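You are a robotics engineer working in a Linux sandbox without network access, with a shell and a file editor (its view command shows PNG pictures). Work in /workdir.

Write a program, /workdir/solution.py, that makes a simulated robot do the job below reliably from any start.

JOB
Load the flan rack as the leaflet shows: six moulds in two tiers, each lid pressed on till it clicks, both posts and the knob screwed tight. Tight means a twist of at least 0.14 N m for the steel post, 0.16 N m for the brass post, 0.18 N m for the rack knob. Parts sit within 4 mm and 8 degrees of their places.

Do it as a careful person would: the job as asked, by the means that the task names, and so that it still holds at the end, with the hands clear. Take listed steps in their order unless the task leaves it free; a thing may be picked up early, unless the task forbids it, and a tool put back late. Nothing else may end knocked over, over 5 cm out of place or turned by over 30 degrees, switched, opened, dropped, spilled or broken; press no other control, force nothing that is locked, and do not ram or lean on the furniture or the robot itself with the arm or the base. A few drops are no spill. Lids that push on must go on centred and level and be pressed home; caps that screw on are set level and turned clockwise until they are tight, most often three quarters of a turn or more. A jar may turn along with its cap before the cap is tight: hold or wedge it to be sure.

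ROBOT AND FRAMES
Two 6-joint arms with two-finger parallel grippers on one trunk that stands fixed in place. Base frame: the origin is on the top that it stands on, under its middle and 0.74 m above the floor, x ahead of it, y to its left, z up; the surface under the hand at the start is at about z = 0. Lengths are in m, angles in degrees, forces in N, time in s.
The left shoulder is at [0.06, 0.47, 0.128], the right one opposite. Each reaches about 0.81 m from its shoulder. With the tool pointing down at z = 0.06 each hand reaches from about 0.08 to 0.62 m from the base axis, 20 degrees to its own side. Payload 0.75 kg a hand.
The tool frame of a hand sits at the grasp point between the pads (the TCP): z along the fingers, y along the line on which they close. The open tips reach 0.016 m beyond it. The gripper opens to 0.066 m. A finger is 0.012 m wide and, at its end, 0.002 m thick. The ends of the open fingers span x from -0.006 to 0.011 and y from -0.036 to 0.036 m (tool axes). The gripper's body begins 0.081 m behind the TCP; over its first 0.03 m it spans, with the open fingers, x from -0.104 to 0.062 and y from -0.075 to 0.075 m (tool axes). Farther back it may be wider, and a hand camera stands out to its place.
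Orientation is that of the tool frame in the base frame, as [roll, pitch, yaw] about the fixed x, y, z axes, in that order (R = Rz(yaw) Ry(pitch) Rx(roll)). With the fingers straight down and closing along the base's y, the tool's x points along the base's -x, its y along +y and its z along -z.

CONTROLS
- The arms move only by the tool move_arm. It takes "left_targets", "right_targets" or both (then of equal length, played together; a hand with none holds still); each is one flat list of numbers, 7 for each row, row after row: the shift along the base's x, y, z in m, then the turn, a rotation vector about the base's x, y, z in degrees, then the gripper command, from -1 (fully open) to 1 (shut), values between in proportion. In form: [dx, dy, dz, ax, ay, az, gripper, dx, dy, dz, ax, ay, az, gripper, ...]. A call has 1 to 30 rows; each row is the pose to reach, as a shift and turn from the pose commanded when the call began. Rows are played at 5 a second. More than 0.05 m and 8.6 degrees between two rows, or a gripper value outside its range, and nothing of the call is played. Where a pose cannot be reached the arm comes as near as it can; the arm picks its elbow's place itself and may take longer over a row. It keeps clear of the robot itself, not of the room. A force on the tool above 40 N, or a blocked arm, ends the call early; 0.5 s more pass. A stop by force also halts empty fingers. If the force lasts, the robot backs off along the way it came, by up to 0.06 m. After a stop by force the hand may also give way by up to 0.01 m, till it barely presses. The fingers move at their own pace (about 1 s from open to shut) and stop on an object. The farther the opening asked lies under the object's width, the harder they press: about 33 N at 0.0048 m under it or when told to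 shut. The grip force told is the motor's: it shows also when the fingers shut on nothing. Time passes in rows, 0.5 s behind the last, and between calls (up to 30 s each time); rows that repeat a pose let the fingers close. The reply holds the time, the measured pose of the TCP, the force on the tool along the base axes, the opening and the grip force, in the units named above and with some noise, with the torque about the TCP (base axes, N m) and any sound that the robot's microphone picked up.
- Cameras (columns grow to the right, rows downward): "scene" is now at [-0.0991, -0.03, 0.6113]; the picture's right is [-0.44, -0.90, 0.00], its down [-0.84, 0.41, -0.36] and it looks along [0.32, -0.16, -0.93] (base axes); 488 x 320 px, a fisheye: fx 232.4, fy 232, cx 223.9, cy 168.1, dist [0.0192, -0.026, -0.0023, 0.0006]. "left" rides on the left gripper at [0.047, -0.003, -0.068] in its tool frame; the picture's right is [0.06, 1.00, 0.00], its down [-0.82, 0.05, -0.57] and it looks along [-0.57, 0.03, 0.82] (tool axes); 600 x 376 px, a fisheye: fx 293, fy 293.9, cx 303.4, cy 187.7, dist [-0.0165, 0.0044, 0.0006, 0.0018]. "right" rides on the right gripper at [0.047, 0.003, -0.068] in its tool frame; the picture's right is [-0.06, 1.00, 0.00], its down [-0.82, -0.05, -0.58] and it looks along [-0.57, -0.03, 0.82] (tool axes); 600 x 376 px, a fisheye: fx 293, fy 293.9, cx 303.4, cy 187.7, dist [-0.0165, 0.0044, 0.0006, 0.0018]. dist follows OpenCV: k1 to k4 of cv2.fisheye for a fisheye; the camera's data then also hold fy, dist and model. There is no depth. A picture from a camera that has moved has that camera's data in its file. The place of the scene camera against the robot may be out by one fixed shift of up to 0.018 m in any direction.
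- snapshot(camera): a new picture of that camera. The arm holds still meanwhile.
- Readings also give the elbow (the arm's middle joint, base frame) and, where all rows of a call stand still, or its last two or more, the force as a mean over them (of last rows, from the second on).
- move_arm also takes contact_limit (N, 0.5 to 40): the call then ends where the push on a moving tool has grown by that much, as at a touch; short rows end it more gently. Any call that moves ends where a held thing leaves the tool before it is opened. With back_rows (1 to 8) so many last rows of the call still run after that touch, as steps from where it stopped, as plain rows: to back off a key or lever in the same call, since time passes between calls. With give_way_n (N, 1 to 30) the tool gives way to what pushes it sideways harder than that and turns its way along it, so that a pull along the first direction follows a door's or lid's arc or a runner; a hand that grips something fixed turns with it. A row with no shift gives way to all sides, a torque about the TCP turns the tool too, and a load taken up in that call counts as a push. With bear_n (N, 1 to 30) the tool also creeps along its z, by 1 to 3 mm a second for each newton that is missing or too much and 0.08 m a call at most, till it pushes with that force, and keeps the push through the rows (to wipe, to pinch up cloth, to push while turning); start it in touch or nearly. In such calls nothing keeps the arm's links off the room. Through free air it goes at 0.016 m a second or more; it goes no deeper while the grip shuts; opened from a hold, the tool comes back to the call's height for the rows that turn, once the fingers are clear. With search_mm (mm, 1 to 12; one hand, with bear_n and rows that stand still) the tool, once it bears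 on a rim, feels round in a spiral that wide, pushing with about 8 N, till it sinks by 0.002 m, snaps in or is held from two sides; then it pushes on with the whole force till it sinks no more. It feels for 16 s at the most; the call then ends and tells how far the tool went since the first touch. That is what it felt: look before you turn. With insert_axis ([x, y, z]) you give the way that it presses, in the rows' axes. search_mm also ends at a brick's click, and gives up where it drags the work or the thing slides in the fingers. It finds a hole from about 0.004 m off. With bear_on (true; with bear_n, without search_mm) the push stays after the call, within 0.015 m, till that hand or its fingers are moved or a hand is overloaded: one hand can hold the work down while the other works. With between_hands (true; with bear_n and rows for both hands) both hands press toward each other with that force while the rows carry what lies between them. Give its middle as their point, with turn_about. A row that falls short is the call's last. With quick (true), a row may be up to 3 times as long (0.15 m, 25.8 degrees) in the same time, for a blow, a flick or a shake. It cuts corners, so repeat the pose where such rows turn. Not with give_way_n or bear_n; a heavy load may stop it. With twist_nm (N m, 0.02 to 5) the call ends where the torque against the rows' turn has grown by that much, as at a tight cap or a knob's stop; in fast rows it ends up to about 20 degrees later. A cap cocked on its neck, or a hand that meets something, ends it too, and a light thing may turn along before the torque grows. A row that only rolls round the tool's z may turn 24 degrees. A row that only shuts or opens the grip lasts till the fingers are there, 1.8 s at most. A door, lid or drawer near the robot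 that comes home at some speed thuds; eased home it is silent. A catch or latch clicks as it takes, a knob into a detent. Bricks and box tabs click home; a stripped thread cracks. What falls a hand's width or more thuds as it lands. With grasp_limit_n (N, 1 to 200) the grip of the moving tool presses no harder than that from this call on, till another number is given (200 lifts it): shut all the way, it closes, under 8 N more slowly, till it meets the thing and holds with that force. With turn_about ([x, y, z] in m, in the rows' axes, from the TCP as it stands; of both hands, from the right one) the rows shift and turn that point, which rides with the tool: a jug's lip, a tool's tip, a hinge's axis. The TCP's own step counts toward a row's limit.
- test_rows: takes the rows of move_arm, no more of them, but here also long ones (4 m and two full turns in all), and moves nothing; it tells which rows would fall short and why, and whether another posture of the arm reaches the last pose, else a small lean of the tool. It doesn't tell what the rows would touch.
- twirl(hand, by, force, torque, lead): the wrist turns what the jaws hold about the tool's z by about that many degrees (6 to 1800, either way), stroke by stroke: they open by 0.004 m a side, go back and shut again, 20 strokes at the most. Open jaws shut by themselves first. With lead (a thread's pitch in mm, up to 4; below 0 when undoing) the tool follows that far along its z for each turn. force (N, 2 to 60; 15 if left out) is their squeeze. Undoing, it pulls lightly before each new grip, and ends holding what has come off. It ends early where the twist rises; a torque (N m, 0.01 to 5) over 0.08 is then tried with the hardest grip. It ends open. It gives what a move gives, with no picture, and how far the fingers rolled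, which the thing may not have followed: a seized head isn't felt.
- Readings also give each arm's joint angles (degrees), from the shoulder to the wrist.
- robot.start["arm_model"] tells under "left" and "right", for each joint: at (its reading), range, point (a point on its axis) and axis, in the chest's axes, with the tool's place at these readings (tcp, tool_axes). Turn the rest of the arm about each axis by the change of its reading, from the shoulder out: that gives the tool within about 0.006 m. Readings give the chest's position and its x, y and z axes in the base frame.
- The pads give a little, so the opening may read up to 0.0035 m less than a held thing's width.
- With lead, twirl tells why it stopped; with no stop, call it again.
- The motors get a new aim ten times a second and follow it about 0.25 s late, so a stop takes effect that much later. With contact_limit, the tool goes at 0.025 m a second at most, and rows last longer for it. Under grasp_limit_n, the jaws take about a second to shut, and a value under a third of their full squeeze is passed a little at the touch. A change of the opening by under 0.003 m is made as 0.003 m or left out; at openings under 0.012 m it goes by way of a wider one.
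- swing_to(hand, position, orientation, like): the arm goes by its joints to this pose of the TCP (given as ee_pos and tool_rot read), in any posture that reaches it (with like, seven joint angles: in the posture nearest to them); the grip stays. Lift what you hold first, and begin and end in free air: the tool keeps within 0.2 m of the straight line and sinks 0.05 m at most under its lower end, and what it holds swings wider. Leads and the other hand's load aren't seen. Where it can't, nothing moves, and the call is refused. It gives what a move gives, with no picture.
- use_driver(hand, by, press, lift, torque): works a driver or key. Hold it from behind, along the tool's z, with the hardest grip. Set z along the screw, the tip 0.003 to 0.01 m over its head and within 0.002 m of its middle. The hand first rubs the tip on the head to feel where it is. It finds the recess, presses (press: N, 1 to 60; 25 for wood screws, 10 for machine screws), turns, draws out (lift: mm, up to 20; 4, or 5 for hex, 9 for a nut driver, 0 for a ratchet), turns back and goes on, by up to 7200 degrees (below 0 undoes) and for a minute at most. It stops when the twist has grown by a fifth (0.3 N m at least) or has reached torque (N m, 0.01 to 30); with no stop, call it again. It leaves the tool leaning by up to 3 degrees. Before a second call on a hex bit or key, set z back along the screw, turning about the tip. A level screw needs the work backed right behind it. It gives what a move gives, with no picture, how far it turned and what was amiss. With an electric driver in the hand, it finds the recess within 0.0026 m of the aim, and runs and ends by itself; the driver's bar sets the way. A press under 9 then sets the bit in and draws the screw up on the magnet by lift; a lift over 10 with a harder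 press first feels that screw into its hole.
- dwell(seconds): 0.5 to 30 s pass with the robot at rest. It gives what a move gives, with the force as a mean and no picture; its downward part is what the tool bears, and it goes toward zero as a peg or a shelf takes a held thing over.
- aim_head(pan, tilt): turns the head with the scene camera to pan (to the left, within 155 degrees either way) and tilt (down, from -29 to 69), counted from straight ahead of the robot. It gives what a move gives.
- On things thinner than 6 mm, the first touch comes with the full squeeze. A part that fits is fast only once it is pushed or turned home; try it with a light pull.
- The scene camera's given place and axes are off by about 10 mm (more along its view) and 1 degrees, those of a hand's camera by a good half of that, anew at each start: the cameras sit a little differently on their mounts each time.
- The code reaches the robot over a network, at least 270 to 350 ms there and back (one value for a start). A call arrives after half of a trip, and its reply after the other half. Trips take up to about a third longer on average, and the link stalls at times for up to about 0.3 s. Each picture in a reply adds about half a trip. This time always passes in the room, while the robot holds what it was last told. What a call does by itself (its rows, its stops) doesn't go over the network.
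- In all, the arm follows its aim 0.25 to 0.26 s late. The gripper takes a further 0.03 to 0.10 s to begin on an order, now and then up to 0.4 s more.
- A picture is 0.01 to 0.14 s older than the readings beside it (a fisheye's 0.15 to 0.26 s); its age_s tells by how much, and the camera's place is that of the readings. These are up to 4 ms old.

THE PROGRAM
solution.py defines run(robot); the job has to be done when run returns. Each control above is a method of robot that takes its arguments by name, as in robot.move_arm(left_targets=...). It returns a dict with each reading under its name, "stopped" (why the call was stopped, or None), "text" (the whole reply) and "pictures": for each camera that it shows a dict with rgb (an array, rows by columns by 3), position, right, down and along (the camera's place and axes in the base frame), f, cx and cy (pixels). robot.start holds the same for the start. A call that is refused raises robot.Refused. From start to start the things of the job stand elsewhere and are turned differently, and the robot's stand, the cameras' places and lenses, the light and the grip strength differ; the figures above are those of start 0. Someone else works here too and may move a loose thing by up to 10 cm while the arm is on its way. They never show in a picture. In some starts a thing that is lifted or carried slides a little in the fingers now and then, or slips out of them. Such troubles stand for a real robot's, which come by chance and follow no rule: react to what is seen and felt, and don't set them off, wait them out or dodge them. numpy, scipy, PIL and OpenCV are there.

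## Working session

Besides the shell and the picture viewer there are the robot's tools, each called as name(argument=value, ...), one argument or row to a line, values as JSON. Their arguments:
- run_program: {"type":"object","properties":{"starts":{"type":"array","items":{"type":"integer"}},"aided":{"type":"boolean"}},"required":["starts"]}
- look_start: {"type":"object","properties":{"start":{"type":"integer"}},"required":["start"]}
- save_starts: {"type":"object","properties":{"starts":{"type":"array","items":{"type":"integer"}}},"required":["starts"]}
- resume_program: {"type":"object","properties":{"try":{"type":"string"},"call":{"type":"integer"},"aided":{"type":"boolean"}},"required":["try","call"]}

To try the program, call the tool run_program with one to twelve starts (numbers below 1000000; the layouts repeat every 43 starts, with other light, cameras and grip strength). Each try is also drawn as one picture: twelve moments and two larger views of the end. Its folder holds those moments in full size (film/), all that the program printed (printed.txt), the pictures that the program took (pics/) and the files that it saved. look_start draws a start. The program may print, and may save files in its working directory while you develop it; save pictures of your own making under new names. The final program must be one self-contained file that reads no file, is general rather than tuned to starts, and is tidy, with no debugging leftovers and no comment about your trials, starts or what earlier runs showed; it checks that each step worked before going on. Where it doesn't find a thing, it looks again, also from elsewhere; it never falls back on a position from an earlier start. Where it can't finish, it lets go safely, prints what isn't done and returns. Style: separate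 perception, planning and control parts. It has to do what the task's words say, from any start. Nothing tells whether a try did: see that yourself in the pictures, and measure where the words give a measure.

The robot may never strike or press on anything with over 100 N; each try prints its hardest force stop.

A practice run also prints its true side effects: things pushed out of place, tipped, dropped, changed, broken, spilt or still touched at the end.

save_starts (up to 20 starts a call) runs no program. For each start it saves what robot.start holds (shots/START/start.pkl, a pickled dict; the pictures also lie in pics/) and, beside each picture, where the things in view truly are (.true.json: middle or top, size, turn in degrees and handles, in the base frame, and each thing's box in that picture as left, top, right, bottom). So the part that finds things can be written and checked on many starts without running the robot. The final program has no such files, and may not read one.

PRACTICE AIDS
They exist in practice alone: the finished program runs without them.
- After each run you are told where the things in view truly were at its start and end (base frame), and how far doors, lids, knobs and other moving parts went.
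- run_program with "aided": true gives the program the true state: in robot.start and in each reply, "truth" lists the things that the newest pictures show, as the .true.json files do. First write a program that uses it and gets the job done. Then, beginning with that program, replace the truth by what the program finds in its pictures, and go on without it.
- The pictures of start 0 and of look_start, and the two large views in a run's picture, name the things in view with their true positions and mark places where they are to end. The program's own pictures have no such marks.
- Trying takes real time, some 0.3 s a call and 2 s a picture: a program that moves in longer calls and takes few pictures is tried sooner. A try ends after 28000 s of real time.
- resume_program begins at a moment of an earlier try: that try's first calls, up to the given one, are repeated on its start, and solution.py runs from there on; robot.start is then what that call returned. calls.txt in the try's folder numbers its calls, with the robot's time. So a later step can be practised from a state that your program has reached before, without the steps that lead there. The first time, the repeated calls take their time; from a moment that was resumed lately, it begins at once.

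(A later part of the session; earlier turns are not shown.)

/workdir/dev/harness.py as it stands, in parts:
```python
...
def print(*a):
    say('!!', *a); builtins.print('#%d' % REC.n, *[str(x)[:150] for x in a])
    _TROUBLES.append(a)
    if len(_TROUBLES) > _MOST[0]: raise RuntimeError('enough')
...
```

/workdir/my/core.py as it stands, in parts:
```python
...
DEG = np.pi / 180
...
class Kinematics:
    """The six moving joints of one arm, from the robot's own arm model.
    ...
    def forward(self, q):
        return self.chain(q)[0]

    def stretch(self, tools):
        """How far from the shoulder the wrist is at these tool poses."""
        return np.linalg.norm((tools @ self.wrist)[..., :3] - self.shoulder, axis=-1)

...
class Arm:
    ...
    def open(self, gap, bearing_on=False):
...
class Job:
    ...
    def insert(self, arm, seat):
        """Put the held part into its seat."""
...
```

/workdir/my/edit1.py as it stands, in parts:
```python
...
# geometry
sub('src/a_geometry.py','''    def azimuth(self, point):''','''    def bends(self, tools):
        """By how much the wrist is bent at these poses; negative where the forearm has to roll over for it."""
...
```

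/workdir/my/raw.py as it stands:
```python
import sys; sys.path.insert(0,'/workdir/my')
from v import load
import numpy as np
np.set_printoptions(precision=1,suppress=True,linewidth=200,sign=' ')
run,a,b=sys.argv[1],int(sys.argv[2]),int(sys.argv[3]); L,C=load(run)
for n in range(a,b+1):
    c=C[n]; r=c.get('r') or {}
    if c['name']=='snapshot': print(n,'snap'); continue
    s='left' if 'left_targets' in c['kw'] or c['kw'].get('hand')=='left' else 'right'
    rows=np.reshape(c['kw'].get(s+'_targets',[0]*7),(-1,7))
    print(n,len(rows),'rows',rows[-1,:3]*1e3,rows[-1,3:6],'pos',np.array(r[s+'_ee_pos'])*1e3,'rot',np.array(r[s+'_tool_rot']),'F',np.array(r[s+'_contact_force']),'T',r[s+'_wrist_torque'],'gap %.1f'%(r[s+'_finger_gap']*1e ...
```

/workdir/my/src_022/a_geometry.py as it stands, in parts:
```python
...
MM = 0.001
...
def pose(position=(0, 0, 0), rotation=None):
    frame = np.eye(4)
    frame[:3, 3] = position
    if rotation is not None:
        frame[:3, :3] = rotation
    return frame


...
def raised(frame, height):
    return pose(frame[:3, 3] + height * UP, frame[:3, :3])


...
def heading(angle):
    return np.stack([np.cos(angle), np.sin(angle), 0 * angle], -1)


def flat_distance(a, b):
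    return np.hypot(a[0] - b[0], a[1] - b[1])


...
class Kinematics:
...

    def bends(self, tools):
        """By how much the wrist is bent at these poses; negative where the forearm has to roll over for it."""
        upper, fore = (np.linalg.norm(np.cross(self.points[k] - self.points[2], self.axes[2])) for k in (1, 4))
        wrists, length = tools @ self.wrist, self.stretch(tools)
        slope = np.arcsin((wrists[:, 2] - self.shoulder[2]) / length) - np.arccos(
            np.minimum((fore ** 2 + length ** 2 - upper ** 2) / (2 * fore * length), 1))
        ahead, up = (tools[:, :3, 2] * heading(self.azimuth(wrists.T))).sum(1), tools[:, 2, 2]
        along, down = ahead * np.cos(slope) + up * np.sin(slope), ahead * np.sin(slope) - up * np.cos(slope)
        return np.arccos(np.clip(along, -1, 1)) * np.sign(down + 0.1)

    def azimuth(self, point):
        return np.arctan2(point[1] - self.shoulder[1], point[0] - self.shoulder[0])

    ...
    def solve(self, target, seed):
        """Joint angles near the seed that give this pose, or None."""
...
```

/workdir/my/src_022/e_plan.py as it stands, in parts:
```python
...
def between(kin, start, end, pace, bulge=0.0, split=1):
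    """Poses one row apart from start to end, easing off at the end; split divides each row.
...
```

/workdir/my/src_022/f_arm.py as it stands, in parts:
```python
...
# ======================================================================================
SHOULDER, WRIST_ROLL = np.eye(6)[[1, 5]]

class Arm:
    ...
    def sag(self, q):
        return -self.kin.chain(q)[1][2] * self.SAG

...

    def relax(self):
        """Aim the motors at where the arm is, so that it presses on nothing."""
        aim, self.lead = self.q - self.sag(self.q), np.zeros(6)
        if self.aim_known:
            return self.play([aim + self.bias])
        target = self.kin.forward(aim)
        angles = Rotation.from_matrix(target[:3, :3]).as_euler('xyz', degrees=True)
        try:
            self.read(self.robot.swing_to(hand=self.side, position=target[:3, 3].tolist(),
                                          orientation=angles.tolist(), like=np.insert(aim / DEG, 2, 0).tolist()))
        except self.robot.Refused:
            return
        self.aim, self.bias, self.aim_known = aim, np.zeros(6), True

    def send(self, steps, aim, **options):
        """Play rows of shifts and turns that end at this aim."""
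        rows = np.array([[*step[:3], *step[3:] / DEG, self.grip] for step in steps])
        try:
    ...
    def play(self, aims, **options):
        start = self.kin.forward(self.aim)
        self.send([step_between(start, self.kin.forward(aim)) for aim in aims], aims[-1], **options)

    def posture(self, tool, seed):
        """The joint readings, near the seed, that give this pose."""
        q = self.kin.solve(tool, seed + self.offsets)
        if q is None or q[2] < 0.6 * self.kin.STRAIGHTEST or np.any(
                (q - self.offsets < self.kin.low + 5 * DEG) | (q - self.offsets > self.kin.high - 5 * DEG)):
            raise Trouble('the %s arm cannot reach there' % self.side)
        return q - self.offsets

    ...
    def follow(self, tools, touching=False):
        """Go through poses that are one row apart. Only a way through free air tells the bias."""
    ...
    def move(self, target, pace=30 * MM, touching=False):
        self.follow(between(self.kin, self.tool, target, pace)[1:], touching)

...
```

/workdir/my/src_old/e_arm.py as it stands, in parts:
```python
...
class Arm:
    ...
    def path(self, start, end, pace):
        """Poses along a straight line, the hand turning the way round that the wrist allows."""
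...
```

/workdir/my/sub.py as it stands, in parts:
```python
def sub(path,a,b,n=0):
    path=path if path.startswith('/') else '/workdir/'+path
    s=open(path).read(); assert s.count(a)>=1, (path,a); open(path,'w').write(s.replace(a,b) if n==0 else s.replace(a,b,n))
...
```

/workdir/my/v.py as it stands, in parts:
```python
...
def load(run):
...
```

```bash
cd /workdir && sed -n 300,600p src/g_job.py; cat dev/harness.py | head -120
```

```text
    def sink(self, arm, kind, tool):
        """Lower the part, which has entered its seat, all the way."""
        def height():
            return step_between(tool, arm.tool)[2] - kind.rest

        foot = arm.hold[:3, 3]
        depth = max(arm.give(foot, 4), 4 * MM)
        if kind.period:
            arm.move(raised(tool, -2 * MM), 2.5 * MM, touching=True)
        if height() > 0.5 * MM:
            arm.dip(foot, -depth - height(), depth + 1.5 * MM)
        if not -8 * MM < height() < (6 if kind.period else 3.5) * MM:
            raise Trouble('the %s does not go into its seat' % kind.name)

    def line_up(self, arm, seat):
        """Bring the held part over its seat and take a last look; gives the tool's pose that seats it."""
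        kind = arm.held.kind
        self.hover(arm, self.rack.base.pose @ seat @ inverse(arm.hold), kind.entry)
        picture = arm.look()
        if not self.see_hold(arm, picture):
            raise Trouble('the %s does not sit right in the hand' % kind.name)
        if not kind.period:
            base = self.see_rack(picture, Thing(kind, arm.tool @ arm.hold).solids())
            if kind is not LID:
                self.rack.move_to(base)
            elif flat_distance(base[:3, 3], self.rack.base.position) > 5 * MM:
                raise Trouble('the rack has moved')
        return self.rack.base.pose @ seat @ inverse(arm.hold)

    def on_stud(self, arm, seat):
        """Whether a picture, too, shows the part in the fingers down on its stud."""
        kind, picture = arm.held.kind, arm.look()
        if not self.see_hold(arm, picture):
            return False
        self.rack.move_to(self.see_rack(picture, Thing(kind, arm.tool @ arm.hold).solids()))
        off = (inverse(self.rack.base.pose @ seat) @ arm.tool @ arm.hold)[:3, 3]
        return np.hypot(*off[:2]) < 3 * MM and off[2] < kind.entry - 2.5 * MM

    def insert(self, arm, seat):
        """Put the held part into its seat."""
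        thing, kind = arm.held, arm.held.kind
        for reach in (1.4 * MM, 2.2 * MM, 3 * MM):
            tool = self.line_up(arm, seat)
            if self.enter(arm, kind, tool, reach):
                self.sink(arm, kind, tool)
                if not kind.twist or self.on_stud(arm, seat):
                    thing.pose = self.rack.base.pose @ seat
                    return
                arm.move(raised(arm.tool, kind.entry), 5 * MM)
        raise Trouble('the %s does not find its way in' % kind.name)

    def press_home(self, arm):
        """Let go of the lid, so that it lies level, and press beside its knob till it clicks."""
        arm.open(LID.width + 6 * MM)
        for force in (14, 20, 26, 32):
            if not arm.clicked():
                arm.press(force)
        if not arm.clicked():
            raise Trouble('the lid does not click')

    def sits_right(self, arm, thing, seat):
        """Look at a part that has been put in its seat, note where it is, and tell whether that will do."""
        kind = thing.kind
        arm.aim_fingers(FULL_GAP)
        self.travel(arm, viewpoint(arm.kin, thing, arm.tool, self.obstacles()))
        picture = arm.look()
        if not kind.period:
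            self.rack.move_to(self.see_rack(picture))
        place = self.rack.base.pose @ seat
        fit = sight(picture, kind, place, self.others(thing), (0.4 if kind is MOULD else 3) * DEG)
        if fit.support < SURE:
            raise Trouble('the %s does not show in its place' % kind.name)
        off = inverse(place) @ fit.pose
        thing.pose = upright(fit.pose[:3, 3], yaw_of(fit.pose))
        return (np.hypot(*off[:2, 3]) < (6 if kind.period else 3) * MM and abs(off[2, 3]) < 4 * MM
                and tilt_of(off) < 5 * DEG and abs(yaw_of(off)) < 2.5 * DEG)

    def reseat(self, move, seat):
        """Take a part that sits askew, lift it a little and set it down in its place."""
        arm, thing, kind = move.arm, move.thing, move.thing.kind
        lift = (4 if kind.period else 11) * MM
        arm.aim_fingers(kind.opening)
        self.travel(arm, raised(thing.pose @ move.grasp, kind.clear))
        self.grasp(arm, thing, move.grasp)
        arm.move(raised(arm.tool, lift), 5 * MM)
        tool = self.rack.base.pose @ seat @ inverse(arm.hold)
        if kind.period:
            arm.move(raised(tool, lift), 5 * MM)
        elif not self.enter(arm, kind, tool, 2 * MM):
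            arm.held = thing
            raise Trouble('the %s does not find its way in' % kind.name)
        self.sink(arm, kind, tool)
        self.release(arm, thing)

    def inspect(self, move, seat):
        """Make sure that the part sits in its seat, setting it right if need be."""
        thing = move.thing
        for _ in range(2):
            if self.sits_right(move.arm, thing, seat):
                break
            self.reseat(move, seat)
        else:
            if not self.sits_right(move.arm, thing, seat):
                raise Trouble('the %s does not sit in its place' % thing.kind.name)
        place = self.rack.base.pose @ seat
        thing.pose = turned(place, yaw_of(inverse(place) @ thing.pose))

    def add(self, kind):
        """Put the next part on the rack, or bring it a stage nearer."""
        seat = self.rack.seat(kind)
        move, spot = self.choose(kind, self.rack.base.pose @ seat)
        arm, thing, tool = move.arm, move.thing, move.thing.pose @ move.grasp
        try:
            if spot is None:
                self.preview(move, seat)
                if self.approach(move):
                    self.put_on(arm, thing, self.rack.seat(kind) if kind is LID else seat)
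            elif self.approach(move):
                thing.staged = not self.out_of_order(thing)
                self.take(arm, thing, spot, False)
                self.lay_down(arm)
        except Trouble:
            arm.shunned.append(tool)
            raise

    def put_on(self, arm, thing, seat):
        """Take the thing that the hand has come near to, and put it in its seat on the rack."""
        kind, move = thing.kind, self.take(arm, thing, self.rack.base.pose @ seat, True)
        seat = turned(seat, move.turn)
        self.insert(arm, seat)
        if kind.twist:
            arm.held, self.slack = None, arm
        elif kind is LID:
            self.press_home(arm)
            self.release(arm, thing)
            try:
                self.inspect(move, seat)
            except Trouble as trouble:
                self.doubts.append('a lid has clicked, but %s' % trouble)
                self.clear_hands()
                thing.pose = self.rack.base.pose @ seat
        else:
            self.release(arm, thing)
            self.inspect(move, seat)
        self.loose.remove(thing)
        self.rack.parts.append(thing)

    # ---------------------------------------------------------------- screwing
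    def start_thread(self, arm, thing):
        """Turn the part, which is still in the fingers, so that its thread takes, and let go of it."""
        arm.swivel(arm.hold[:3, 3], min(arm.roll_left(1), 150 * DEG))
        arm.open(thing.kind.width + THREAD_PLAY, bearing_on=True)

    def back_to_thread(self, arm, thing):
        """After a trouble, come over the part that is being screwed on. If it has gone, it is to be put on again."""
        kind = thing.kind
        arm.aim_fingers(kind.width + THREAD_PLAY)
        tool = upright(thing.position) @ grasp_of(kind, arm.kin.azimuth(thing.position), 0)
        self.travel(arm, raised(tool, kind.rest + kind.clear))
        try:
            self.see_thread(arm, thing, kind.rest / 2)
        except Trouble:
            self.rack.parts.remove(thing)
            self.slack = None
            raise

    def see_thread(self, arm, thing, height):
        """Look at the part that is being screwed on; gives its height over its seat."""
        fit = sight(arm.look(), thing.kind, raised(thing.pose, height), tilt=DEG)
        if fit.support < SURE:
            raise Trouble('the %s does not show on its stud' % thing.kind.name)
        shift = (apply(fit.pose, thing.kind.tips * UP) - thing.position) * [1, 1, 0]
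        self.rack.move_to(pose(shift) @ self.rack.base.pose)
        return fit.pose[2, 3] - thing.position[2]

    def regrip(self, arm, thing, height, squeeze):
        """Roll the open fingers back and take the part on the wrist's axis; gives its height over its seat."""
        for share in (1 / 3, 1 / 2, 1):
            arm.roll(-share * arm.roll_left(-1))
            arm.idle_twists.append(-arm.twist)
        height = self.see_thread(arm, thing, height)
        arm.centre(raised(upright(thing.position) @ grasp_of(thing.kind, tool_yaw(arm.tool), 0), height))
        arm.shut(squeeze)
        if not arm.grips(thing.kind):
            raise Trouble('the fingers have not got the %s' % thing.kind.name)
        return height

    def tighten(self):
        """Screw the last part down, stroke by stroke, till it bears its twist.

        The steel post gets one stroke more, lest it give way and turn the shelf when the parts over it are tightened.
        """
        arm, thing = self.slack, self.rack.parts[-1]
        kind, height, squeeze, twists = thing.kind, thing.kind.rest, thing.kind.squeeze, []
        if arm.grips(kind):
            self.start_thread(arm, thing)
        else:
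            self.back_to_thread(arm, thing)
        arm.move(raised(upright(thing.position) @ grasp_of(kind, tool_yaw(arm.tool), 0), height), 5 * MM)
        for _ in range(14):
            height = self.regrip(arm, thing, height, squeeze)
            stride = (10 if twists else 20 if height < 2 * MM else 60) * DEG
            earlier, twists = twists, arm.wind(max(part.twist for part in LEAFLET) + TWIST_MARGIN, stride)
            if len(twists) > 2:
                borne = np.convolve(twists, np.ones(3) / 3, 'valid').max()
                if borne > kind.twist + TWIST_MARGIN and (kind is not STEEL or len(earlier) > 2):
                    self.release(arm, thing)
                    self.slack = None
                    return
                squeeze = min(1.25 * squeeze, 50)
            arm.open(kind.width + THREAD_PLAY)
        raise Trouble('the %s does not come tight' % kind.name)

    # ---------------------------------------------------------------- the whole
    def clear_hands(self):
        """Put down what is held and bring the hands up."""
        for arm in self.arms:
            if arm.held and arm.grips(arm.held.kind):
                self.rise(arm)
                self.lay_down(arm)
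            if arm.grip > 0.99:
                arm.open(min(arm.gap + 14 * MM, FULL_GAP))
            self.rise(arm)

    def rise(self, arm):
        if not arm.aim_known:
            arm.relax()
        lift = lift_needed(arm.tool[None], arm.points(), self.obstacles(), 15 * MM)[0]
        if lift > 0:
            arm.move(raised(arm.tool, lift), 10 * MM)

    def undone(self):
        placed = len(self.rack.parts) - 1 if self.rack else 0
        tighten = ['tighten the ' + self.rack.parts[-1].kind.name] if self.slack else []
        return tighten + ['put on a ' + kind.name for kind in LEAFLET[placed:]]

    def step(self):
        if self.rack is None:
            self.prepare()
        elif self.slack:
            self.tighten()
        else:
            self.add(LEAFLET[len(self.rack.parts) - 1])

    def work(self):
        """Go step by step. After any trouble, clear the hands and look over the table before trying again."""
        in_vain, in_order = 0, True
        for arm in self.arms:
            arm.relax()
        while self.undone() and in_vain < PATIENCE:
            before = len(self.undone())
            try:
                if not in_order:
                    self.clear_hands()
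                    if self.rack:
                        self.survey()
                self.step()
                in_order = True
            except Trouble as trouble:
                print('Trouble: %s.' % trouble)
                in_order = False
            in_vain = in_vain + 1 if len(self.undone()) == before else 0
        try:
            self.clear_hands()
            for arm in self.arms:
                self.park(arm)
        except Trouble as trouble:
            print('Trouble: %s.' % trouble)


def run(robot):
    job = Job(robot)
    job.work()
    for doubt in job.doubts:
        print('Not sure: %s.' % doubt)
    print('Not done: %s.' % ', '.join(job.undone()) if job.undone() else 'The rack is loaded.')


# ---- dev harness ----
import pickle, traceback, os, time, re, builtins
LOGF = TRACE = None
def _load(run):
    out = []
    with open('/workdir/runs/%s/log.pkl' % run, 'rb') as f:
        while True:
            try: x = pickle.load(f)
            except Exception: break
            out.append(x)
    files = sorted((f for f in os.listdir('/workdir/runs/%s/pics' % run) if f.endswith('.png') and not f.startswith('000')), key=lambda f: int(f.split('_')[0]))
    shots = [p for x in out if x['kind'] == 'call' for p in ((x.get('r') or {}).get('pictures') or {}).values() if 'path' not in p]
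    for p, f in zip(shots[::-1], files[::-1]): p['path'] = '/workdir/runs/%s/pics/%s' % (run, f)
    return out
def _unpack(r):
    if not r.get('pictures'): return r
    return dict(r, pictures={k: p if 'rgb' in p else dict(p, rgb=cv2.imread(p['path'])[..., ::-1]) for k, p in r['pictures'].items()})
def note(kind, **kw):
    if kind == 'call' and kw.get('r') and kw['r'].get('pictures'):
        kw['r'] = dict(kw['r'], pictures={k: {a: b for a, b in p.items() if a != 'rgb'} for k, p in kw['r']['pictures'].items()})
    if LOGF: pickle.dump(dict(kind=kind, **kw), LOGF); LOGF.flush()
def say(*a):
    if TRACE:
        builtins.print('#%d' % REC.n, *['%.2f' % x if isinstance(x, (float, np.floating)) else x for x in a], file=TRACE, flush=True)
def print(*a):
    say('!!', *a); builtins.print('#%d' % REC.n, *[str(x)[:150] for x in a])
    _TROUBLES.append(a)
    if len(_TROUBLES) > _MOST[0]: raise RuntimeError('enough')
_TROUBLES, _MOST = [], [5]
_PLAIN = re.compile(r"^(t|(left|right)_[a-z_ ]+|chest \w+|head pan, tilt|(left|right) joints allow.*?):")
class Recorder:
    def __init__(s, robot, past=(), start=None):
        s.robot, s.past, s.n, s.truth, s.t = robot, list(past), 0, [], 0
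        s.start = start or robot.start
        s.Refused = getattr(robot, 'Refused', Exception)
        note('start', r=s.start, n=0)
    def __getattr__(s, name):
        def call(**kw):
            s.n += 1
            if s.past:
                l = s.past.pop(0)
                assert l['name'] == name, ('replay differs', s.n, l['name'], name)
                if l.get('refused'):
                    note('call', name=name, kw=kw, refused=l['refused'], n=s.n); raise s.Refused(l['refused'])
                r = _unpack(l['r'])
            else:
                try: r = getattr(s.robot, name)(**kw)
                except s.Refused as e:
                    note('call', name=name, kw=kw, refused=str(e), n=s.n); say('   REFUSED', name, str(e)[:300]); raise
            ex = [l for l in r['text'].split('\n') if l.strip() and not _PLAIN.match(l)] if name != 'snapshot' else []
            if ex: say('     >', name, ' | '.join(ex)[:400])
            note('call', name=name, kw=kw, r=r, n=s.n); s.last = r; s.t = r.get('t', s.t)
            if r.get('truth'): s.truth = r['truth']
            return r
        return call
_fit_edges, _LASTFIT = fit_edges, [None]
def fit_edges(picture, model, guess, sigma, reaches, covered=None):
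    f = _fit_edges(picture, model, guess, sigma, reaches, covered); _LASTFIT[0] = (model, covered, f); return f
def _traced(name, guess_of):
    inner = globals()[name]
    def outer(picture, *a, **kw):
        f = inner(picture, *a, **kw); model, covered, _ = _LASTFIT[0]
        P = np.vstack([apply(f.pose, e.points) for e in model(apply(inverse(f.pose), picture.pose[:3, 3]))])
        if covered: P = P[~covered(P)]
        label, guess = guess_of(*a, **kw); d = step_between(guess, f.pose)
        note('fit', n=REC.n, name=name + ' ' + label, fit=tuple(f), guess=guess, cam=picture.pose.copy(), shot=getattr(picture, 'shot', None), pixels=picture.project(P).astype(np.float32), hand=(picture.camera, picture.joints, picture.gap), tool=getattr(picture, 'tool', None), blockers=[x for x in list(a) + list(kw.values()) if isinstance(x, list)], parts=[(t.kind.name, t.pose.copy()) for t in JOB[0].rack.parts])
        say('    ', name, label, 'shot', getattr(picture, 'shot', None), 'sup', f.support, f.matches, 'd', d[:3] / MM, d[3:] / DEG)
        return f
    globals()[name] = outer
_traced('sight', lambda kind, guess, *a, **k: (kind.name, guess))
_traced('search_fallen', lambda kind, place, *a: (kind.name, upright(place)))
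_traced('sight_held', lambda kind, tool, hold: (kind.name, tool @ hold))
_traced('sight_rack', lambda rack, *a, **k: ('rack', rack.base.pose))
def _after(cls, name, fn, before=None):
    inner = getattr(cls, name)
    def outer(self, *a, **kw):
        if before: before(self, *a, **kw)
        r = inner(self, *a, **kw)
        if fn: fn(self, r, *a, **kw)
        return r
    setattr(cls, name, outer)
_TRUE = {'mould': 'flan mould', 'lid': 'mould lid', 'shelf': 'rack shelf', 'cover': 'rack cover', 'steel post': 'steel post', 'base': 'flan rack base'}
def _true(thing):
    T = [t for t in REC.truth if t['name'] == _TRUE.get(thing.kind.name)]
    return min(T, key=lambda t: np.linalg.norm(np.r_[t['centre'][:2], t['foot_top_z'][0]] - thing.position), default=None)
def _true_text(job, thing):
    t, b = _true(thing), _true(job.rack.base)
    if not t: return ''
    s = 'true %s z %.1f tilt %s yaw %s' % (np.array(t['centre'][:2]) / MM, t['foot_top_z'][0] / MM, t['tilt'], t['yaw'])
    if b and job.rack.bears(thing):
        d = np.array(t['centre'][:2]) - b['centre'][:2]
        s += ' r %.1f ang %.1f dyaw %.1f base %s %s' % (np.hypot(*d) / MM, wrap(np.arctan2(d[1], d[0]) - (b['yaw'] + 30) * DEG, 120 * DEG) / DEG, wrap((t['yaw'] - b['yaw']) * DEG, thing.kind.period or 7) / DEG, np.array(b['centre'][:2]) / MM, b['yaw'])
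    return s
def _move_text(m): return '%s %s at %s lean %.0f yaw %.0f cost %.0f' % (m.arm.side, m.thing.kind.name, m.thing.position / MM, tilt_of(-m.grasp) / DEG, tool_yaw(m.thing.pose @ m.grasp) / DEG, m.cost)
JOB = []
_after(Job, 'work', None, JOB.append)
_after(Arm, 'look', lambda s, p: (setattr(p, 'shot', REC.n), setattr(p, 'tool', s.tool)))
def _settled(s, r, target, point=TIP, way=UP, **k):
    d = apply(s.tool, point) - apply(target, point)
    say('     settle n', REC.n - s.__dict__.pop('_n0'), (d - way * d[2])[:2] / MM, 'z', d[2] / MM, 'tilt', step_between(target, s.tool)[3:5] / DEG, 'elbow %.0f' % (s.q[2] / DEG))
    s._dip = (target, way)
def _dipped(s, r, point, rise, short):
    target, way = s._dip; d = apply(s.tool, point) - apply(target, point)
    say('     dip', rise / MM, (d - way * d[2])[:2] / MM, 'z', d[2] / MM, 'n', REC.n - s.__dict__.pop('_n1'), 'bias', s.bias[1] / DEG)
_after(Arm, 'settle', _settled, lambda s, *a, **k: setattr(s, '_n0', REC.n))
_after(Arm, 'dip', _dipped, lambda s, *a, **k: setattr(s, '_n1', REC.n))
_after(Arm, 'shut', lambda s, r, *a: say('     shut gap', s.gap / MM, 'N', s.squeeze))
_after(Arm, 'roll', lambda s, r, angle: say('       roll %.0f twist' % (angle / DEG), s.twist, 'F', np.array(REC.last[s.side + '_contact_force'])))
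_after(Arm, 'press', lambda s, r, force: say('     press', force, 'moved', rot(-s.kin.azimuth(s.tool[:3, 3]) * UP) @ (apply(s.tool, TIP) - s.__dict__.pop('_p0')) / MM, 'lean %.0f' % (tilt_of(-s.tool) / DEG), _rel(s, LID)), lambda s, force: setattr(s, '_p0', apply(s.tool, TIP)))
class _P(pickle.Pickler):
    def persistent_id(s, o): return ('kind', o.name) if isinstance(o, Kind) else ('robot', 0) if isinstance(o, Recorder) else None
class _U(pickle.Unpickler):
    def persistent_load(s, i): return REC if i[0] == 'robot' else next(k for k in list(STOCK) + [BASE] if k.name == i[1])
def _plain(job):
    things = job.loose + (job.rack.parts if job.rack else [])
    return dict(things=[t.__dict__ for t in things], nloose=len(job.loose), level=job.rack.level, ground=job.ground.__dict__, slack=job.slack and job.slack.side,
                rest={k: v for k, v in job.__dict__.items() if k not in ('arms', 'rack', 'ground', 'slack', 'loose', 'missed')},
                arms=[{k: v for k, v in a.__dict__.items() if k not in ('kin', 'held', 'robot')} for a in job.arms])
```

```bash
cd /workdir && ls shots && cat > my/startposes.py <<'E'
import pickle,os,sys
sys.path.insert(0,'my')
from core import *
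np.set_printoptions(precision=3,suppress=True,linewidth=200)
for s in sorted(os.listdir('shots'),key=int):
    st=pickle.load(open('shots/%s/start.pkl'%s,'rb'))
    print(s, end=' ')
    for side in ('left','right'):
        print(side[0], np.array(st[side+'_ee_pos']), np.array(st[side+'_tool_rot']).round(0), np.array(st[side+'_joint angles']).round(0), end=' | ')
    print()
E
python my/startposes.py; cat my/dry.py
```

```text
0
1
10
11
12
13
14
15
16
17
18
19
2
3
4
5
6
7
8
9
0 l [0.394 0.471 0.202] [-180.   -1.  180.] [-0. -4.  0. 99.  0. 86. -0.] | r [ 0.331 -0.472  0.314] [ 180.   -1. -180.] [ -0. -14.   0.  88.   0. 106.  -1.] | 
1 l [0.397 0.469 0.286] [180.  -1. 180.] [  0.  -3.   0.  82.  -0. 102.   0.] | r [ 0.306 -0.385  0.293] [-180.   -1. -180.] [ 19. -17.   0.  95.   0. 102.  19.] | 
2 l [0.394 0.47  0.202] [180.  -1. 180.] [ 0. -4.  0. 99. -0. 86. -0.] | r [ 0.259 -0.388  0.304] [-180.   -1.  180.] [ 22. -25.   0.  99.   0. 106.  22.] | 
3 l [ 0.287 -0.008  0.211] [179.  -1. 180.] [ 65.  47.   0.  19.   0. 115.  64.] | r [ 0.398 -0.418  0.257] [-180.   -1. -180.] [ 9. -2.  0. 87. -0. 96.  9.] | 
4 l [0.395 0.472 0.202] [ 180.   -1. -180.] [-0. -4.  0. 99.  0. 86. -0.] | r [ 0.27  -0.321  0.34 ] [-179.   -1. -180.] [ 36. -15.   0.  84.   0. 112.  35.] | 
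5 l [0.397 0.469 0.268] [ 180.   -1. -180.] [ 0. -3.  0. 86. -0. 98.  0.] | r [ 0.372 -0.426  0.275] [-180.   -1.  180.] [ 8. -7.  0. 89. -0. 99.  8.] | 
6 l [0.396 0.472 0.269] [-180.   -1. -180.] [-0. -3.  0. 86.  0. 98. -0.] | r [ 0.391 -0.434  0.276] [-180.   -1.  180.] [  6.  -4.   0.  85.  -0. 100.   6.] | 
7 l [ 0.288 -0.003  0.211] [179.  -1. 180.] [ 64.  43.   0.  26.   0. 112.  64.] | r [ 0.343 -0.473  0.293] [180.  -1. 180.] [ -1. -13.   0.  91.   0. 102.  -1.] | 
8 l [0.395 0.469 0.244] [ 180.   -1. -180.] [ 0. -4.  0. 91. -0. 94.  0.] | r [ 0.334 -0.385  0.252] [-180.   -1.  180.] [ 17. -13.   0.  99.   0.  94.  17.] | 
9 l [0.396 0.471 0.251] [180.  -1. 180.] [-0. -4.  0. 90.  0. 95. -0.] | r [ 0.36  -0.396  0.258] [-180.   -1.  180.] [14. -9.  0. 94. -0. 96. 14.] | 
10 l [0.396 0.47  0.272] [-180.   -1.  180.] [ 0. -3.  0. 85.  0. 99. -0.] | r [ 0.294 -0.382  0.279] [-180.   -1.  180.] [ 21. -19.   0. 100.   0. 100.  21.] | 
11 l [0.395 0.469 0.238] [180.  -1. 180.] [ 0. -4.  0. 93. -0. 92. -0.] | r [ 0.334 -0.347  0.243] [-179.   -1.  180.] [ 24. -10.   0.  99.  -0.  93.  24.] | 
12 l [0.396 0.47  0.281] [180.  -1. 180.] [  0.  -3.   0.  83.  -0. 101.  -0.] | r [ 0.291 -0.359  0.288] [-180.   -1. -180.] [ 26. -18.   0.  97.   0. 102.  25.] | 
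13 l [0.396 0.471 0.274] [-180.   -1.  180.] [ -0.  -3.   0.  85.   0. 100.  -0.] | r [ 0.322 -0.473  0.282] [-180.   -1. -180.] [ -1. -17.   0.  98.  -0. 100.  -1.] | 
14 l [0.395 0.47  0.202] [ 180.   -1. -180.] [ 0. -4.  0. 99. -0. 86.  0.] | r [ 0.334 -0.367  0.325] [-180.   -1. -180.] [ 21.  -9.   0.  82.   0. 109.  21.] | 
15 l [0.395 0.469 0.202] [180.  -1. 180.] [ 0. -4.  0. 99. -0. 86. -0.] | r [ 0.336 -0.355  0.307] [-180.   -1. -180.] [ 23.  -9.   0.  85.   0. 105.  22.] | 
16 l [0.396 0.471 0.261] [180.  -1. 180.] [-0. -4.  0. 88.  0. 97. -0.] | r [ 0.277 -0.392  0.268] [-180.   -1. -180.] [ 20. -23.   0. 106.   0.  99.  20.] | 
17 l [0.397 0.471 0.292] [180.  -1. 180.] [ -0.  -2.   0.  81.   0. 103.  -0.] | r [ 0.321 -0.433  0.299] [-180.   -1.  180.] [  8. -16.   0.  93.  -0. 104.   8.] | 
18 l [ 0.287 -0.011  0.21 ] [179.  -1. 179.] [ 65.  50.   0.  12.   0. 118.  64.] | r [ 0.295 -0.337  0.295] [-180.   -1. -180.] [ 29. -15.   0.  93.   0. 103.  29.] | 
19 l [0.396 0.472 0.259] [-180.   -1.  180.] [-0. -4.  0. 88.  0. 96. -0.] | r [ 0.312 -0.353  0.266] [-180.   -1. -180.] [ 25. -14.   0.  98.   0.  97.  25.] | 
"""Dry run of planning and control against an ideal robot; perception returns its guess."""
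import sys,time,pickle; sys.path.insert(0,'/workdir/my')
import core
from core import *
np.set_printoptions(precision=0,suppress=True,linewidth=200)
S=pickle.load(open('/workdir/my/stock.pkl','rb'))
KINDS={k.name:k for k in STOCK}
core.sight=lambda p,k,g,*a,**kw: Fit(g,1,99,None)
core.sight_held=lambda p,k,t,h: Fit(t@h,1,99,None)
core.sight_rack=lambda p,r,*a,**kw: Fit(r.base.pose,1,99,None)
core.likeliest_place=lambda *a: None; core.search_fallen=lambda *a: Fit(None,0,0,None)
core.locate=lambda p,e,g,*a: Fit(g,1,99,None)
Arm.wind=lambda s,*a: [1,1,1]
Arm.grips=lambda s,k: s.grip>.99
Arm.look=lambda s: None
T=[0]
def send(s,steps,aim,**o):
    T[0]+=len(steps)*.2+.9
    last=np.zeros(6)
    for st in steps:
        d=step_between(nudged(np.eye(4),last),nudged(np.eye(4),st)); last=st
        if np.linalg.norm(d[:3])>.05 or (np.linalg.norm(d[3:])>8.6*DEG and np.linalg.norm(d[:3])>1e-9): print('ROW',d[:3]/MM,d[3:]/DEG)
    assert len(steps)<=30
    s.aim=aim; lag=s.lag(); s.q=s.q+np.sign(lag)*np.maximum(abs(lag)-s.FRICTION,0)
    s.gap=max(FULL_GAP*(1-s.grip)/2,W[0]); s.squeeze=30; s.twist=.5 if s.aim[5]*s.kin.spin>0 and len(s.idle_twists)%15==0 else 0
    pass
Arm.send=send
Arm.clicked=lambda s: True
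Job.sink=lambda s,arm,kind,tool: arm.move(raised(tool,kind.rest),5*MM)
W=[0]
class R:
    class Refused(Exception): pass
def go(s,verbose):
    R.start=pickle.load(open('/workdir/shots/%d/start.pkl'%s,'rb')); job=Job(R); T[0]=0
    b,g,L=S[s]; job.rack=Rack(Thing(BASE,b)); job.ground=Ground.__new__(Ground); job.ground.__dict__=g
    job.loose=[Thing(KINDS[n],p.copy()) for n,p in L]; job.fixed=ground_obstacles(job.ground)
    for a in job.arms:
        a.aim_known=True; a.move(park_pose(a.kin))
    ch=job.choose; log=[]
    def choose(k,t):
        m,sp=ch(k,t); W[0]=k.width
        log.append('%s%s%s%.0f/%.0f'%(k.name[:2],m.arm.side[0].upper(),'*' if sp is not None else '',tilt_of(-m.grasp)/DEG,m.cost)); return m,sp
    job.choose=choose; t0=time.process_time()
    try:
        while job.undone(): job.step()
    except Trouble as e:
        log.append('TROUBLE %s'%e)
        if verbose: raise
    print(s,'cpu %.0f t %.0f'%(time.process_time()-t0,T[0]),' '.join(log),flush=True)
if __name__=='__main__':
    for s in (map(int,sys.argv[1:]) if sys.argv[1:] else S): go(s,len(sys.argv)==2)
```

```bash
cd /workdir && python - <<'E'
import pickle,sys
sys.path.insert(0,'my')
from core import *
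np.set_printoptions(precision=4,suppress=True,linewidth=200)
for s in (0,3,7,18):
    st=pickle.load(open('shots/%d/start.pkl'%s,'rb'))
    m=st['arm_model']['left']
    print(s,np.array(m['range']).T)
    k=Kinematics(m,np.array(st['chest position']))
    print(k.longest,[ (a,round(float(k.stretch(k.forward(np.r_[k.home[:2],a*DEG,k.home[3:]]))),4)) for a in (-10,-5,0,3,6,8.4,10,12,14,20,26,30,40)])
print(st['text'])
E
ls runs | tail -8; python my/raw.py 022_start18 1 4 2>&1 | head -30
```

```text
0 [[-175. -104.    0.    2. -175. -105. -175.]
 [ 175.   70.    0.  178.  175.  126.  175.]]
0.6056500891764279 [(-10, 0.5954), (-5, 0.5998), (0, 0.6029), (3, 0.6043), (6, 0.6052), (8.4, 0.6056), (10, 0.6058), (12, 0.6058), (14, 0.6057), (20, 0.6041), (26, 0.6008), (30, 0.5977), (40, 0.5869)]
3 [[-175. -104.    0.    2. -175. -105. -175.]
 [ 175.   70.    0.  178.  175.  126.  175.]]
0.6057269450349769 [(-10, 0.5955), (-5, 0.5998), (0, 0.603), (3, 0.6043), (6, 0.6053), (8.4, 0.6057), (10, 0.6059), (12, 0.6059), (14, 0.6057), (20, 0.6041), (26, 0.6009), (30, 0.5978), (40, 0.5869)]
7 [[-175. -104.    0.    2. -175. -105. -175.]
 [ 175.   70.    0.  178.  175.  126.  175.]]
0.605697105676475 [(-10, 0.5955), (-5, 0.5998), (0, 0.603), (3, 0.6043), (6, 0.6052), (8.4, 0.6057), (10, 0.6058), (12, 0.6059), (14, 0.6057), (20, 0.6041), (26, 0.6008), (30, 0.5978), (40, 0.5869)]
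18 [[-175. -104.    0.    2. -175. -105. -175.]
 [ 175.   70.    0.  178.  175.  126.  175.]]
0.6057288974553269 [(-10, 0.5956), (-5, 0.5999), (0, 0.603), (3, 0.6044), (6, 0.6053), (8.4, 0.6057), (10, 0.6059), (12, 0.6059), (14, 0.6057), (20, 0.6041), (26, 0.6009), (30, 0.5978), (40, 0.5869)]
t: 0.0
left_ee_pos: [0.287, -0.0115, 0.2096]
left_tool_rot: [178.9, -0.6, 179.4]
left_contact_force: [0.5, -1.0, 0.0]
left_wrist_torque: [0.1, 0.04, -0.02]
left_finger_gap: 0.066
left_grip_force: 0.0
left_joint angles: [64.7, 50.5, 0.0, 12.4, 0.1, 118.3, 64.2]
left_elbow: [0.175, 0.226, 0.2731]
right_ee_pos: [0.2955, -0.3372, 0.2954]
right_tool_rot: [-179.6, -0.9, -179.9]
right_contact_force: [-0.5, 0.3, 0.1]
right_wrist_torque: [-0.01, 0.03, 0.02]
right_finger_gap: 0.066
right_grip_force: 0.1
right_joint angles: [29.3, -14.9, 0.0, 93.0, 0.1, 102.9, 29.2]
right_elbow: [0.043, -0.48, 0.433]
chest position: [-0.0001, 0.0001, 0.1281]
chest axes: [[1.0, -0.0002, 0.0], [0.0002, 1.0, 0.0], [0.0, 0.0, 1.0]]
head pan, tilt: [-19.1, 56.8]
021_start8
021_start9
022_start10
022_start15
022_start17
022_start18
022_start19
022_start4
1 1 rows [ 0.  0.  0.] [ 0  0  0] pos [286.9 -11.2 209.6] rot [178.9  -0.6 179.4] F [ 0.   0.  -0.8] T [0.08, 0.06, 0.03] gap 66.0 
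2 1 rows [ 0.  0.  0.] [ 0  0  0] pos [ 295.5 -337.2  295.6] rot [-179.6   -0.9 -179.9] F [ 0.9  0.1 -0.1] T [0.01, 0.11, 0.02] gap 66.0 
3 9 rows [-76.4 -32.9 -57.2] [ 0.4 -1.1 -0.2] pos [ 219.4 -370.6  241.8] rot [ 179.9    0.4 -179.9] F [ 4.9  2.3  3.9] T [-0.04, 0.13, 0.07] gap 66.0 
Traceback (most recent call last):
  File "/workdir/my/raw.py", line 7, in <module>
    c=C[n]; r=c.get('r') or {}
      ~^^^
KeyError: 4
```

```bash
cd /workdir && python - <<'E'
import sys; sys.path.insert(0,'my')
from sub import sub
sub('src/a_geometry.py','''    def bends(self, tools):''','''    def drawn_in(self, tool, spare):
        """The pose, shifted level toward the shoulder if need be, so that the arm has this much reach to spare."""
        wrist = (tool @ self.wrist)[:3]
        reach = np.sqrt((self.longest - spare) ** 2 - (wrist[2] - self.shoulder[2]) ** 2)
        return pose(min(reach - flat_distance(wrist, self.shoulder), 0) * heading(self.azimuth(wrist))) @ tool

    def bends(self, tools):''')
sub('src/f_arm.py','''    def relax(self):
        """Aim the motors at where the arm is, so that it presses on nothing."""
        aim, self.lead = self.q - self.sag(self.q), np.zeros(6)
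        if self.aim_known:
            return self.play([aim + self.bias])
        target = self.kin.forward(aim)
''','''    def relax(self):
        """Aim the motors at where the arm is, so that it presses on nothing."""
        self.lead = np.zeros(6)
        if self.aim_known:
            self.play([self.q - self.sag(self.q) + self.bias])
        else:
            self.swing(self.q)

    def draw_in(self):
        """Bend the elbow, in case that the arm is stretched out straight."""
        self.swing(self.posture(self.kin.drawn_in(self.tool, 20 * MM), self.q))

    def swing(self, q):
        """Go by the joints to a posture near by. Afterwards the motors' aim is known."""
        aim = q - self.sag(q)
        target = self.kin.forward(aim)
''')
sub('src/f_arm.py','''        q = self.kin.solve(tool, seed + self.offsets)
        if q is None or q[2] < 0.6''','''        q = self.kin.solve(tool, seed + self.offsets + ELBOW * max(2 * self.kin.STRAIGHTEST - seed[2], 0))
        if q is None or q[2] < 0.6''')
sub('src/f_arm.py','SHOULDER, WRIST_ROLL = np.eye(6)[[1, 5]]','SHOULDER, ELBOW, WRIST_ROLL = np.eye(6)[[1, 2, 5]]')
sub('src/g_job.py','''        if lift > 0:
            arm.move(raised(arm.tool, lift), 10 * MM)

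    def undone''','''        if lift > 0:
            way = between(arm.kin, arm.tool, raised(arm.tool, lift), 10 * MM)[1:]
            arm.follow([arm.kin.drawn_in(tool, 3 * MM) for tool in way])

    def undone''')
sub('src/g_job.py','''        for arm in self.arms:
            arm.relax()
        while self.undone()''','''        for arm in self.arms:
            arm.draw_in()
        while self.undone()''')
E
python my/tight.py 022; grep -n "drag" src/*.py; sed -n 1,140p src/c_parts.py
```

```text
022_start10
  steel N40 20/2 20/19 4/17 | steel  shelf 0 cover 0 base 0
  steel N40 10/24 1/25 1/18 | steel  shelf 0 cover 0 base 0
  steel N50 10/20 4/21 4/23 1/15 4/14 4/24 1/16 | steel  shelf 0 cover 0 base 0
  brass N40 20/-1 20/11 4/15 | steel 0 shelf -1 cover 0 base 0
  brass N40 10/24 1/23 1/19 | steel 0 shelf 0 cover 0 base 0
  knob  N20 20/6 20/18 4/29 1/20 | steel 0 shelf -1 cover -8 base 0
022_start15
  steel N40 20/-4 20/13 4/12 4/18 4/25 1/19 4/20 3/27 | steel  shelf 0 cover 0 base 0
  steel N50 10/17 4/25 1/27 | steel  shelf 0 cover 0 base 0
  brass N40 20/-1 20/20 4/18 | steel 0 shelf 0 cover 0 base 0
  brass N40 10/18 4/24 1/19 4/13 4/18 4/19 4/22 | steel 0 shelf -1 cover 0 base 0
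  knob  N20 20/3 20/19 4/21 4/23 1/23 | steel -1 shelf -2 cover -10 base 0
022_start17
  steel N40 20/1 20/13 4/15 4/19 4/22 1/20 4/23 | steel  shelf 0 cover 0 base 0
  steel N50 10/20 4/18 4/12 4/14 4/23 1/22 1/19 | steel  shelf 0 cover 0 base 0
  brass N40 20/-2 20/10 4/18 | steel 0 shelf -1 cover 0 base 0
  brass N40 10/18 4/11 4/12 4/16 4/22 1/18 4/16 | steel -1 shelf -1 cover 0 base 0
  brass N50 10/20 4/17 4/13 4/21 4/23 1/23 | steel 0 shelf 0 cover 0 base 0
  knob  N20 20/2 20/17 4/27 1/18 4/18 4/26 1/22 | steel -4 shelf -6 cover -13 base 0
022_start18
022_start19
  steel N40 20/-2 20/-4 20/1 20/15 4/18 4/17 4/25 1/21 2/29 | steel  shelf 0 cover 0 base 0
  steel N50 10/14 4/21 4/18 4/10 4/22 1/13 4/20 | steel  shelf 0 cover 0 base 0
  brass N40 20/1 20/22 1/18 2/21 | steel 0 shelf 0 cover 0 base 0
  knob  N20 20/-1 20/20 4/20 4/26 | steel -1 shelf 0 cover -9 base 0
022_start4
  steel N40 20/5 20/12 4/9 4/17 4/21 4/15 4/17 4/18 | steel  shelf 0 cover 0 base 0
  steel N50 10/29 1/25 1/20 | steel  shelf 0 cover 0 base 0
  brass N40 20/2 20/15 4/19 | steel 0 shelf -1 cover 0 base 0
  brass N40 10/23 1/22 1/21 | steel -1 shelf -1 cover 0 base 0
  knob  N20 20/4 20/21 4/23 1/17 4/24 1/23 1/24 | steel -1 shelf -2 cover -11 base 0
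src/c_parts.py:140:    in N m at which it is tight, if it is screwed on; drag is how far it is turned along when
src/c_parts.py:146:                 entry=0, rest=0, bears=0, twist=0, drag=0, prone=0, sections=()):
src/c_parts.py:152:        self.period, self.lean, self.drag, self.prone = np.array([period, lean, drag, prone]) * DEG
src/c_parts.py:165:             width=22, tips=4, squeeze=30, lean=32, entry=24, bears=14, drag=1.5)
src/c_parts.py:167:             width=22, tips=4, squeeze=30, lean=32, entry=24, bears=14, drag=10)
src/c_parts.py:247:        return upright(under.position + under.kind.bears * UP, kind.drag)


# ======================================================================================
# Perception: the parts (each in its own frame, with the origin in the middle of its foot)
# ======================================================================================
PLATE_RADIUS = 90 * MM
RING_CIRCLE, HOLE_CIRCLE = 56 * MM, 70 * MM
BASE_TOP = 14 * MM
SHEET = 2 * MM
HUB_TOP = 14 * MM
STEEL_BODY, BRASS_BODY, STUD = 68 * MM, 57 * MM, 24 * MM
MOULD_TOP = 42 * MM
TRAY_FLOOR = 6 * MM
FULL_GAP = 66 * MM
TRUNK_RADIUS, MOUNT_RADIUS = 50 * MM, 110 * MM


def arc(radius, height, eye, low=-np.inf, high=np.inf, channel='colour', sign=1, strength=0.03,
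        count=48, centre=(0, 0)):
    """That part of a circle whose outside faces the eye by between low and high."""
    edges = circle_edges(radius, height, channel, sign, strength, count, centre)
    faces = facing(edges, eye)
    return only(edges, (faces > low) & (faces < high))


def flanks(bottom, top, eye, count=12):
    """The two outlines of an upright cylinder or cone; its bottom and top are each a radius and a height."""
    spread = np.arccos(min(bottom[0] / np.hypot(eye[0], eye[1]), 1.0))
    sides = heading(np.arctan2(eye[1], eye[0]) + np.array([spread, -spread]))
    return [line_edges(bottom[0] * side + bottom[1] * UP, top[0] * side + top[1] * UP, side, 'colour', 1, 0.025,
                       count) for side in sides]


def ring_centres(top):
    return RING_CIRCLE * heading(np.arange(3) * 120 * DEG) + top * UP


def ring_edges(top, eye):
    walls = ((23.1, 0, -np.inf, -0.1, -1), (24.5, 6.8, -np.inf, -0.1, 1),
             (26, 0, 0.3, np.inf, 1), (26, 6.8, 0.3, np.inf, -1))
    return [arc(radius * MM, top + height * MM, eye, low, high, 'shade', sign, 0.03, 40, centre)
            for centre in ring_centres(top) for radius, height, low, high, sign in walls]


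def hub_edges(eye):
    return [arc(11 * MM, HUB_TOP, eye, strength=0.02, count=36),
            arc(3.5 * MM, HUB_TOP, eye, count=24)]


def base_edges(eye):
    return [arc(PLATE_RADIUS, BASE_TOP, eye, channel='warm', strength=0.02, count=120)
            ] + ring_edges(BASE_TOP, eye)


def ringed_edges(eye):
    return [arc(PLATE_RADIUS, SHEET, eye, count=120)] + ring_edges(SHEET, eye)


def shelf_edges(eye):
    holes = [arc(3.8 * MM, SHEET, eye, count=10, centre=radius * MM * way)
             for radius in (40, 57.8, 75.9) for way in heading(np.array([60, 180, 300]) * DEG)]
    return ringed_edges(eye) + hub_edges(eye) + holes


def hubbed_edges(eye):
    return [arc(PLATE_RADIUS, SHEET, eye, count=120)] + hub_edges(eye)


def cover_edges(eye):
    holes = [arc(4.2 * MM, SHEET, eye, low=0, channel='warm', sign=-1, strength=0.04, count=12, centre=centre)
             for centre in HOLE_CIRCLE * heading(np.arange(12) * 30 * DEG)]
    return [arc(PLATE_RADIUS, SHEET, eye, channel='warm', strength=0.04, count=120)] + hub_edges(eye) + holes


def mould_edges(eye):
    return [arc(26.5 * MM, MOULD_TOP, eye, channel='yellow', sign=-1, strength=0.04, count=72)]


def close_mould_edges(eye):
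    return [arc(26.4 * MM, MOULD_TOP, eye, low=-0.3, channel='yellow', sign=-1, strength=0.04, count=72),
            arc(26.8 * MM, MOULD_TOP, eye, high=0.1, strength=0.02, count=72),
            arc(24.7 * MM, 35.8 * MM, eye, high=-0.2, channel='shade', strength=0.015, count=72),
            arc(22 * MM, 0, eye, low=0.3)]


def lid_edges(eye):
    return [arc(29.8 * MM, 6 * MM, eye, high=0, channel='red', sign=-1, count=72),
            arc(29.8 * MM, 0, eye, low=0.02, channel='red', sign=-1, count=72),
            arc(8.6 * MM, 20.7 * MM, eye, channel='shade', sign=0, strength=0.02, count=30)]


def close_lid_edges(eye):
    return [arc(29.8 * MM, 6 * MM, eye, channel='red', sign=-1, count=72),
            arc(8.2 * MM, 21 * MM, eye, channel='shade', strength=0.012, count=30)]


def post_edges(radius, body, eye):
    shoulder = arc(radius, body, eye, count=40)
    stud = [(np.eye(4), 3 * MM, body, body + STUD)]
    return ([only(shoulder, ~behind(eye, shoulder.points, stud)), arc(radius, 0, eye, low=0.15, count=30),
             arc(3 * MM, body + STUD - MM, eye, high=-0.1, count=20)]
            + flanks((radius, 0), (radius, body), eye, 20) + flanks((3 * MM, body), (3 * MM, body + STUD), eye, 10))


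def knob_edges(eye):
    return [arc(16.4 * MM, 25 * MM, eye, high=-0.05, channel='shade', count=60),
            arc(16.65 * MM, 15.4 * MM, eye, low=0.08, strength=0.02, count=60)]


def side_edges(sections, eye):
    """The outline of a part that lies on its side; each of its sections is a cylinder or a cone."""
    edges = []
    for bottom, top in sections:
        edges += flanks(bottom, top, eye, int((top[1] - bottom[1]) / (1.8 * MM)))
        for (radius, height), outward in ((bottom, -1), (top, 1)):
            in_view = (eye[2] - height) * outward > 0.25 * np.hypot(eye[0], eye[1])
            edges.append(arc(radius, height, eye, low=-np.inf if in_view else 0, count=int(1.8 * radius / MM)))
    return edges


def lies(frame):
    return tilt_of(frame) > 45 * DEG


def at_rest(frame):
    """The frame of a part at rest: upright, unless it is clearly tilted. If it lies, its y is level."""
    if lies(frame):
        return pose(frame[:3, 3], rot(np.arctan2(frame[1, 2], frame[0, 2]) * UP) @ rot([0, tilt_of(frame), 0]))
    return frame if tilt_of(frame) > 4 * DEG else upright(frame[:3, 3], yaw_of(frame))


class Kind:
    """A sort of part. Sizes are given in mm and degrees.

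    solids are its cylinders (radius, from, to) and period the turn after which it looks the same.
    edges(eye) lists what shows of it, and held_edges(eye) what it is found by in the fingers.
    It is gripped where it is width wide, with the finger tips at the height tips, with squeeze N
    and the hand leaning by lean at most. It first meets its seat at the height entry over it, and
    sinks to the height rest; the next part sits on it at the height bears. twist is the torque
    in N m at which it is tight, if it is screwed on; drag is how far it is turned along when
```

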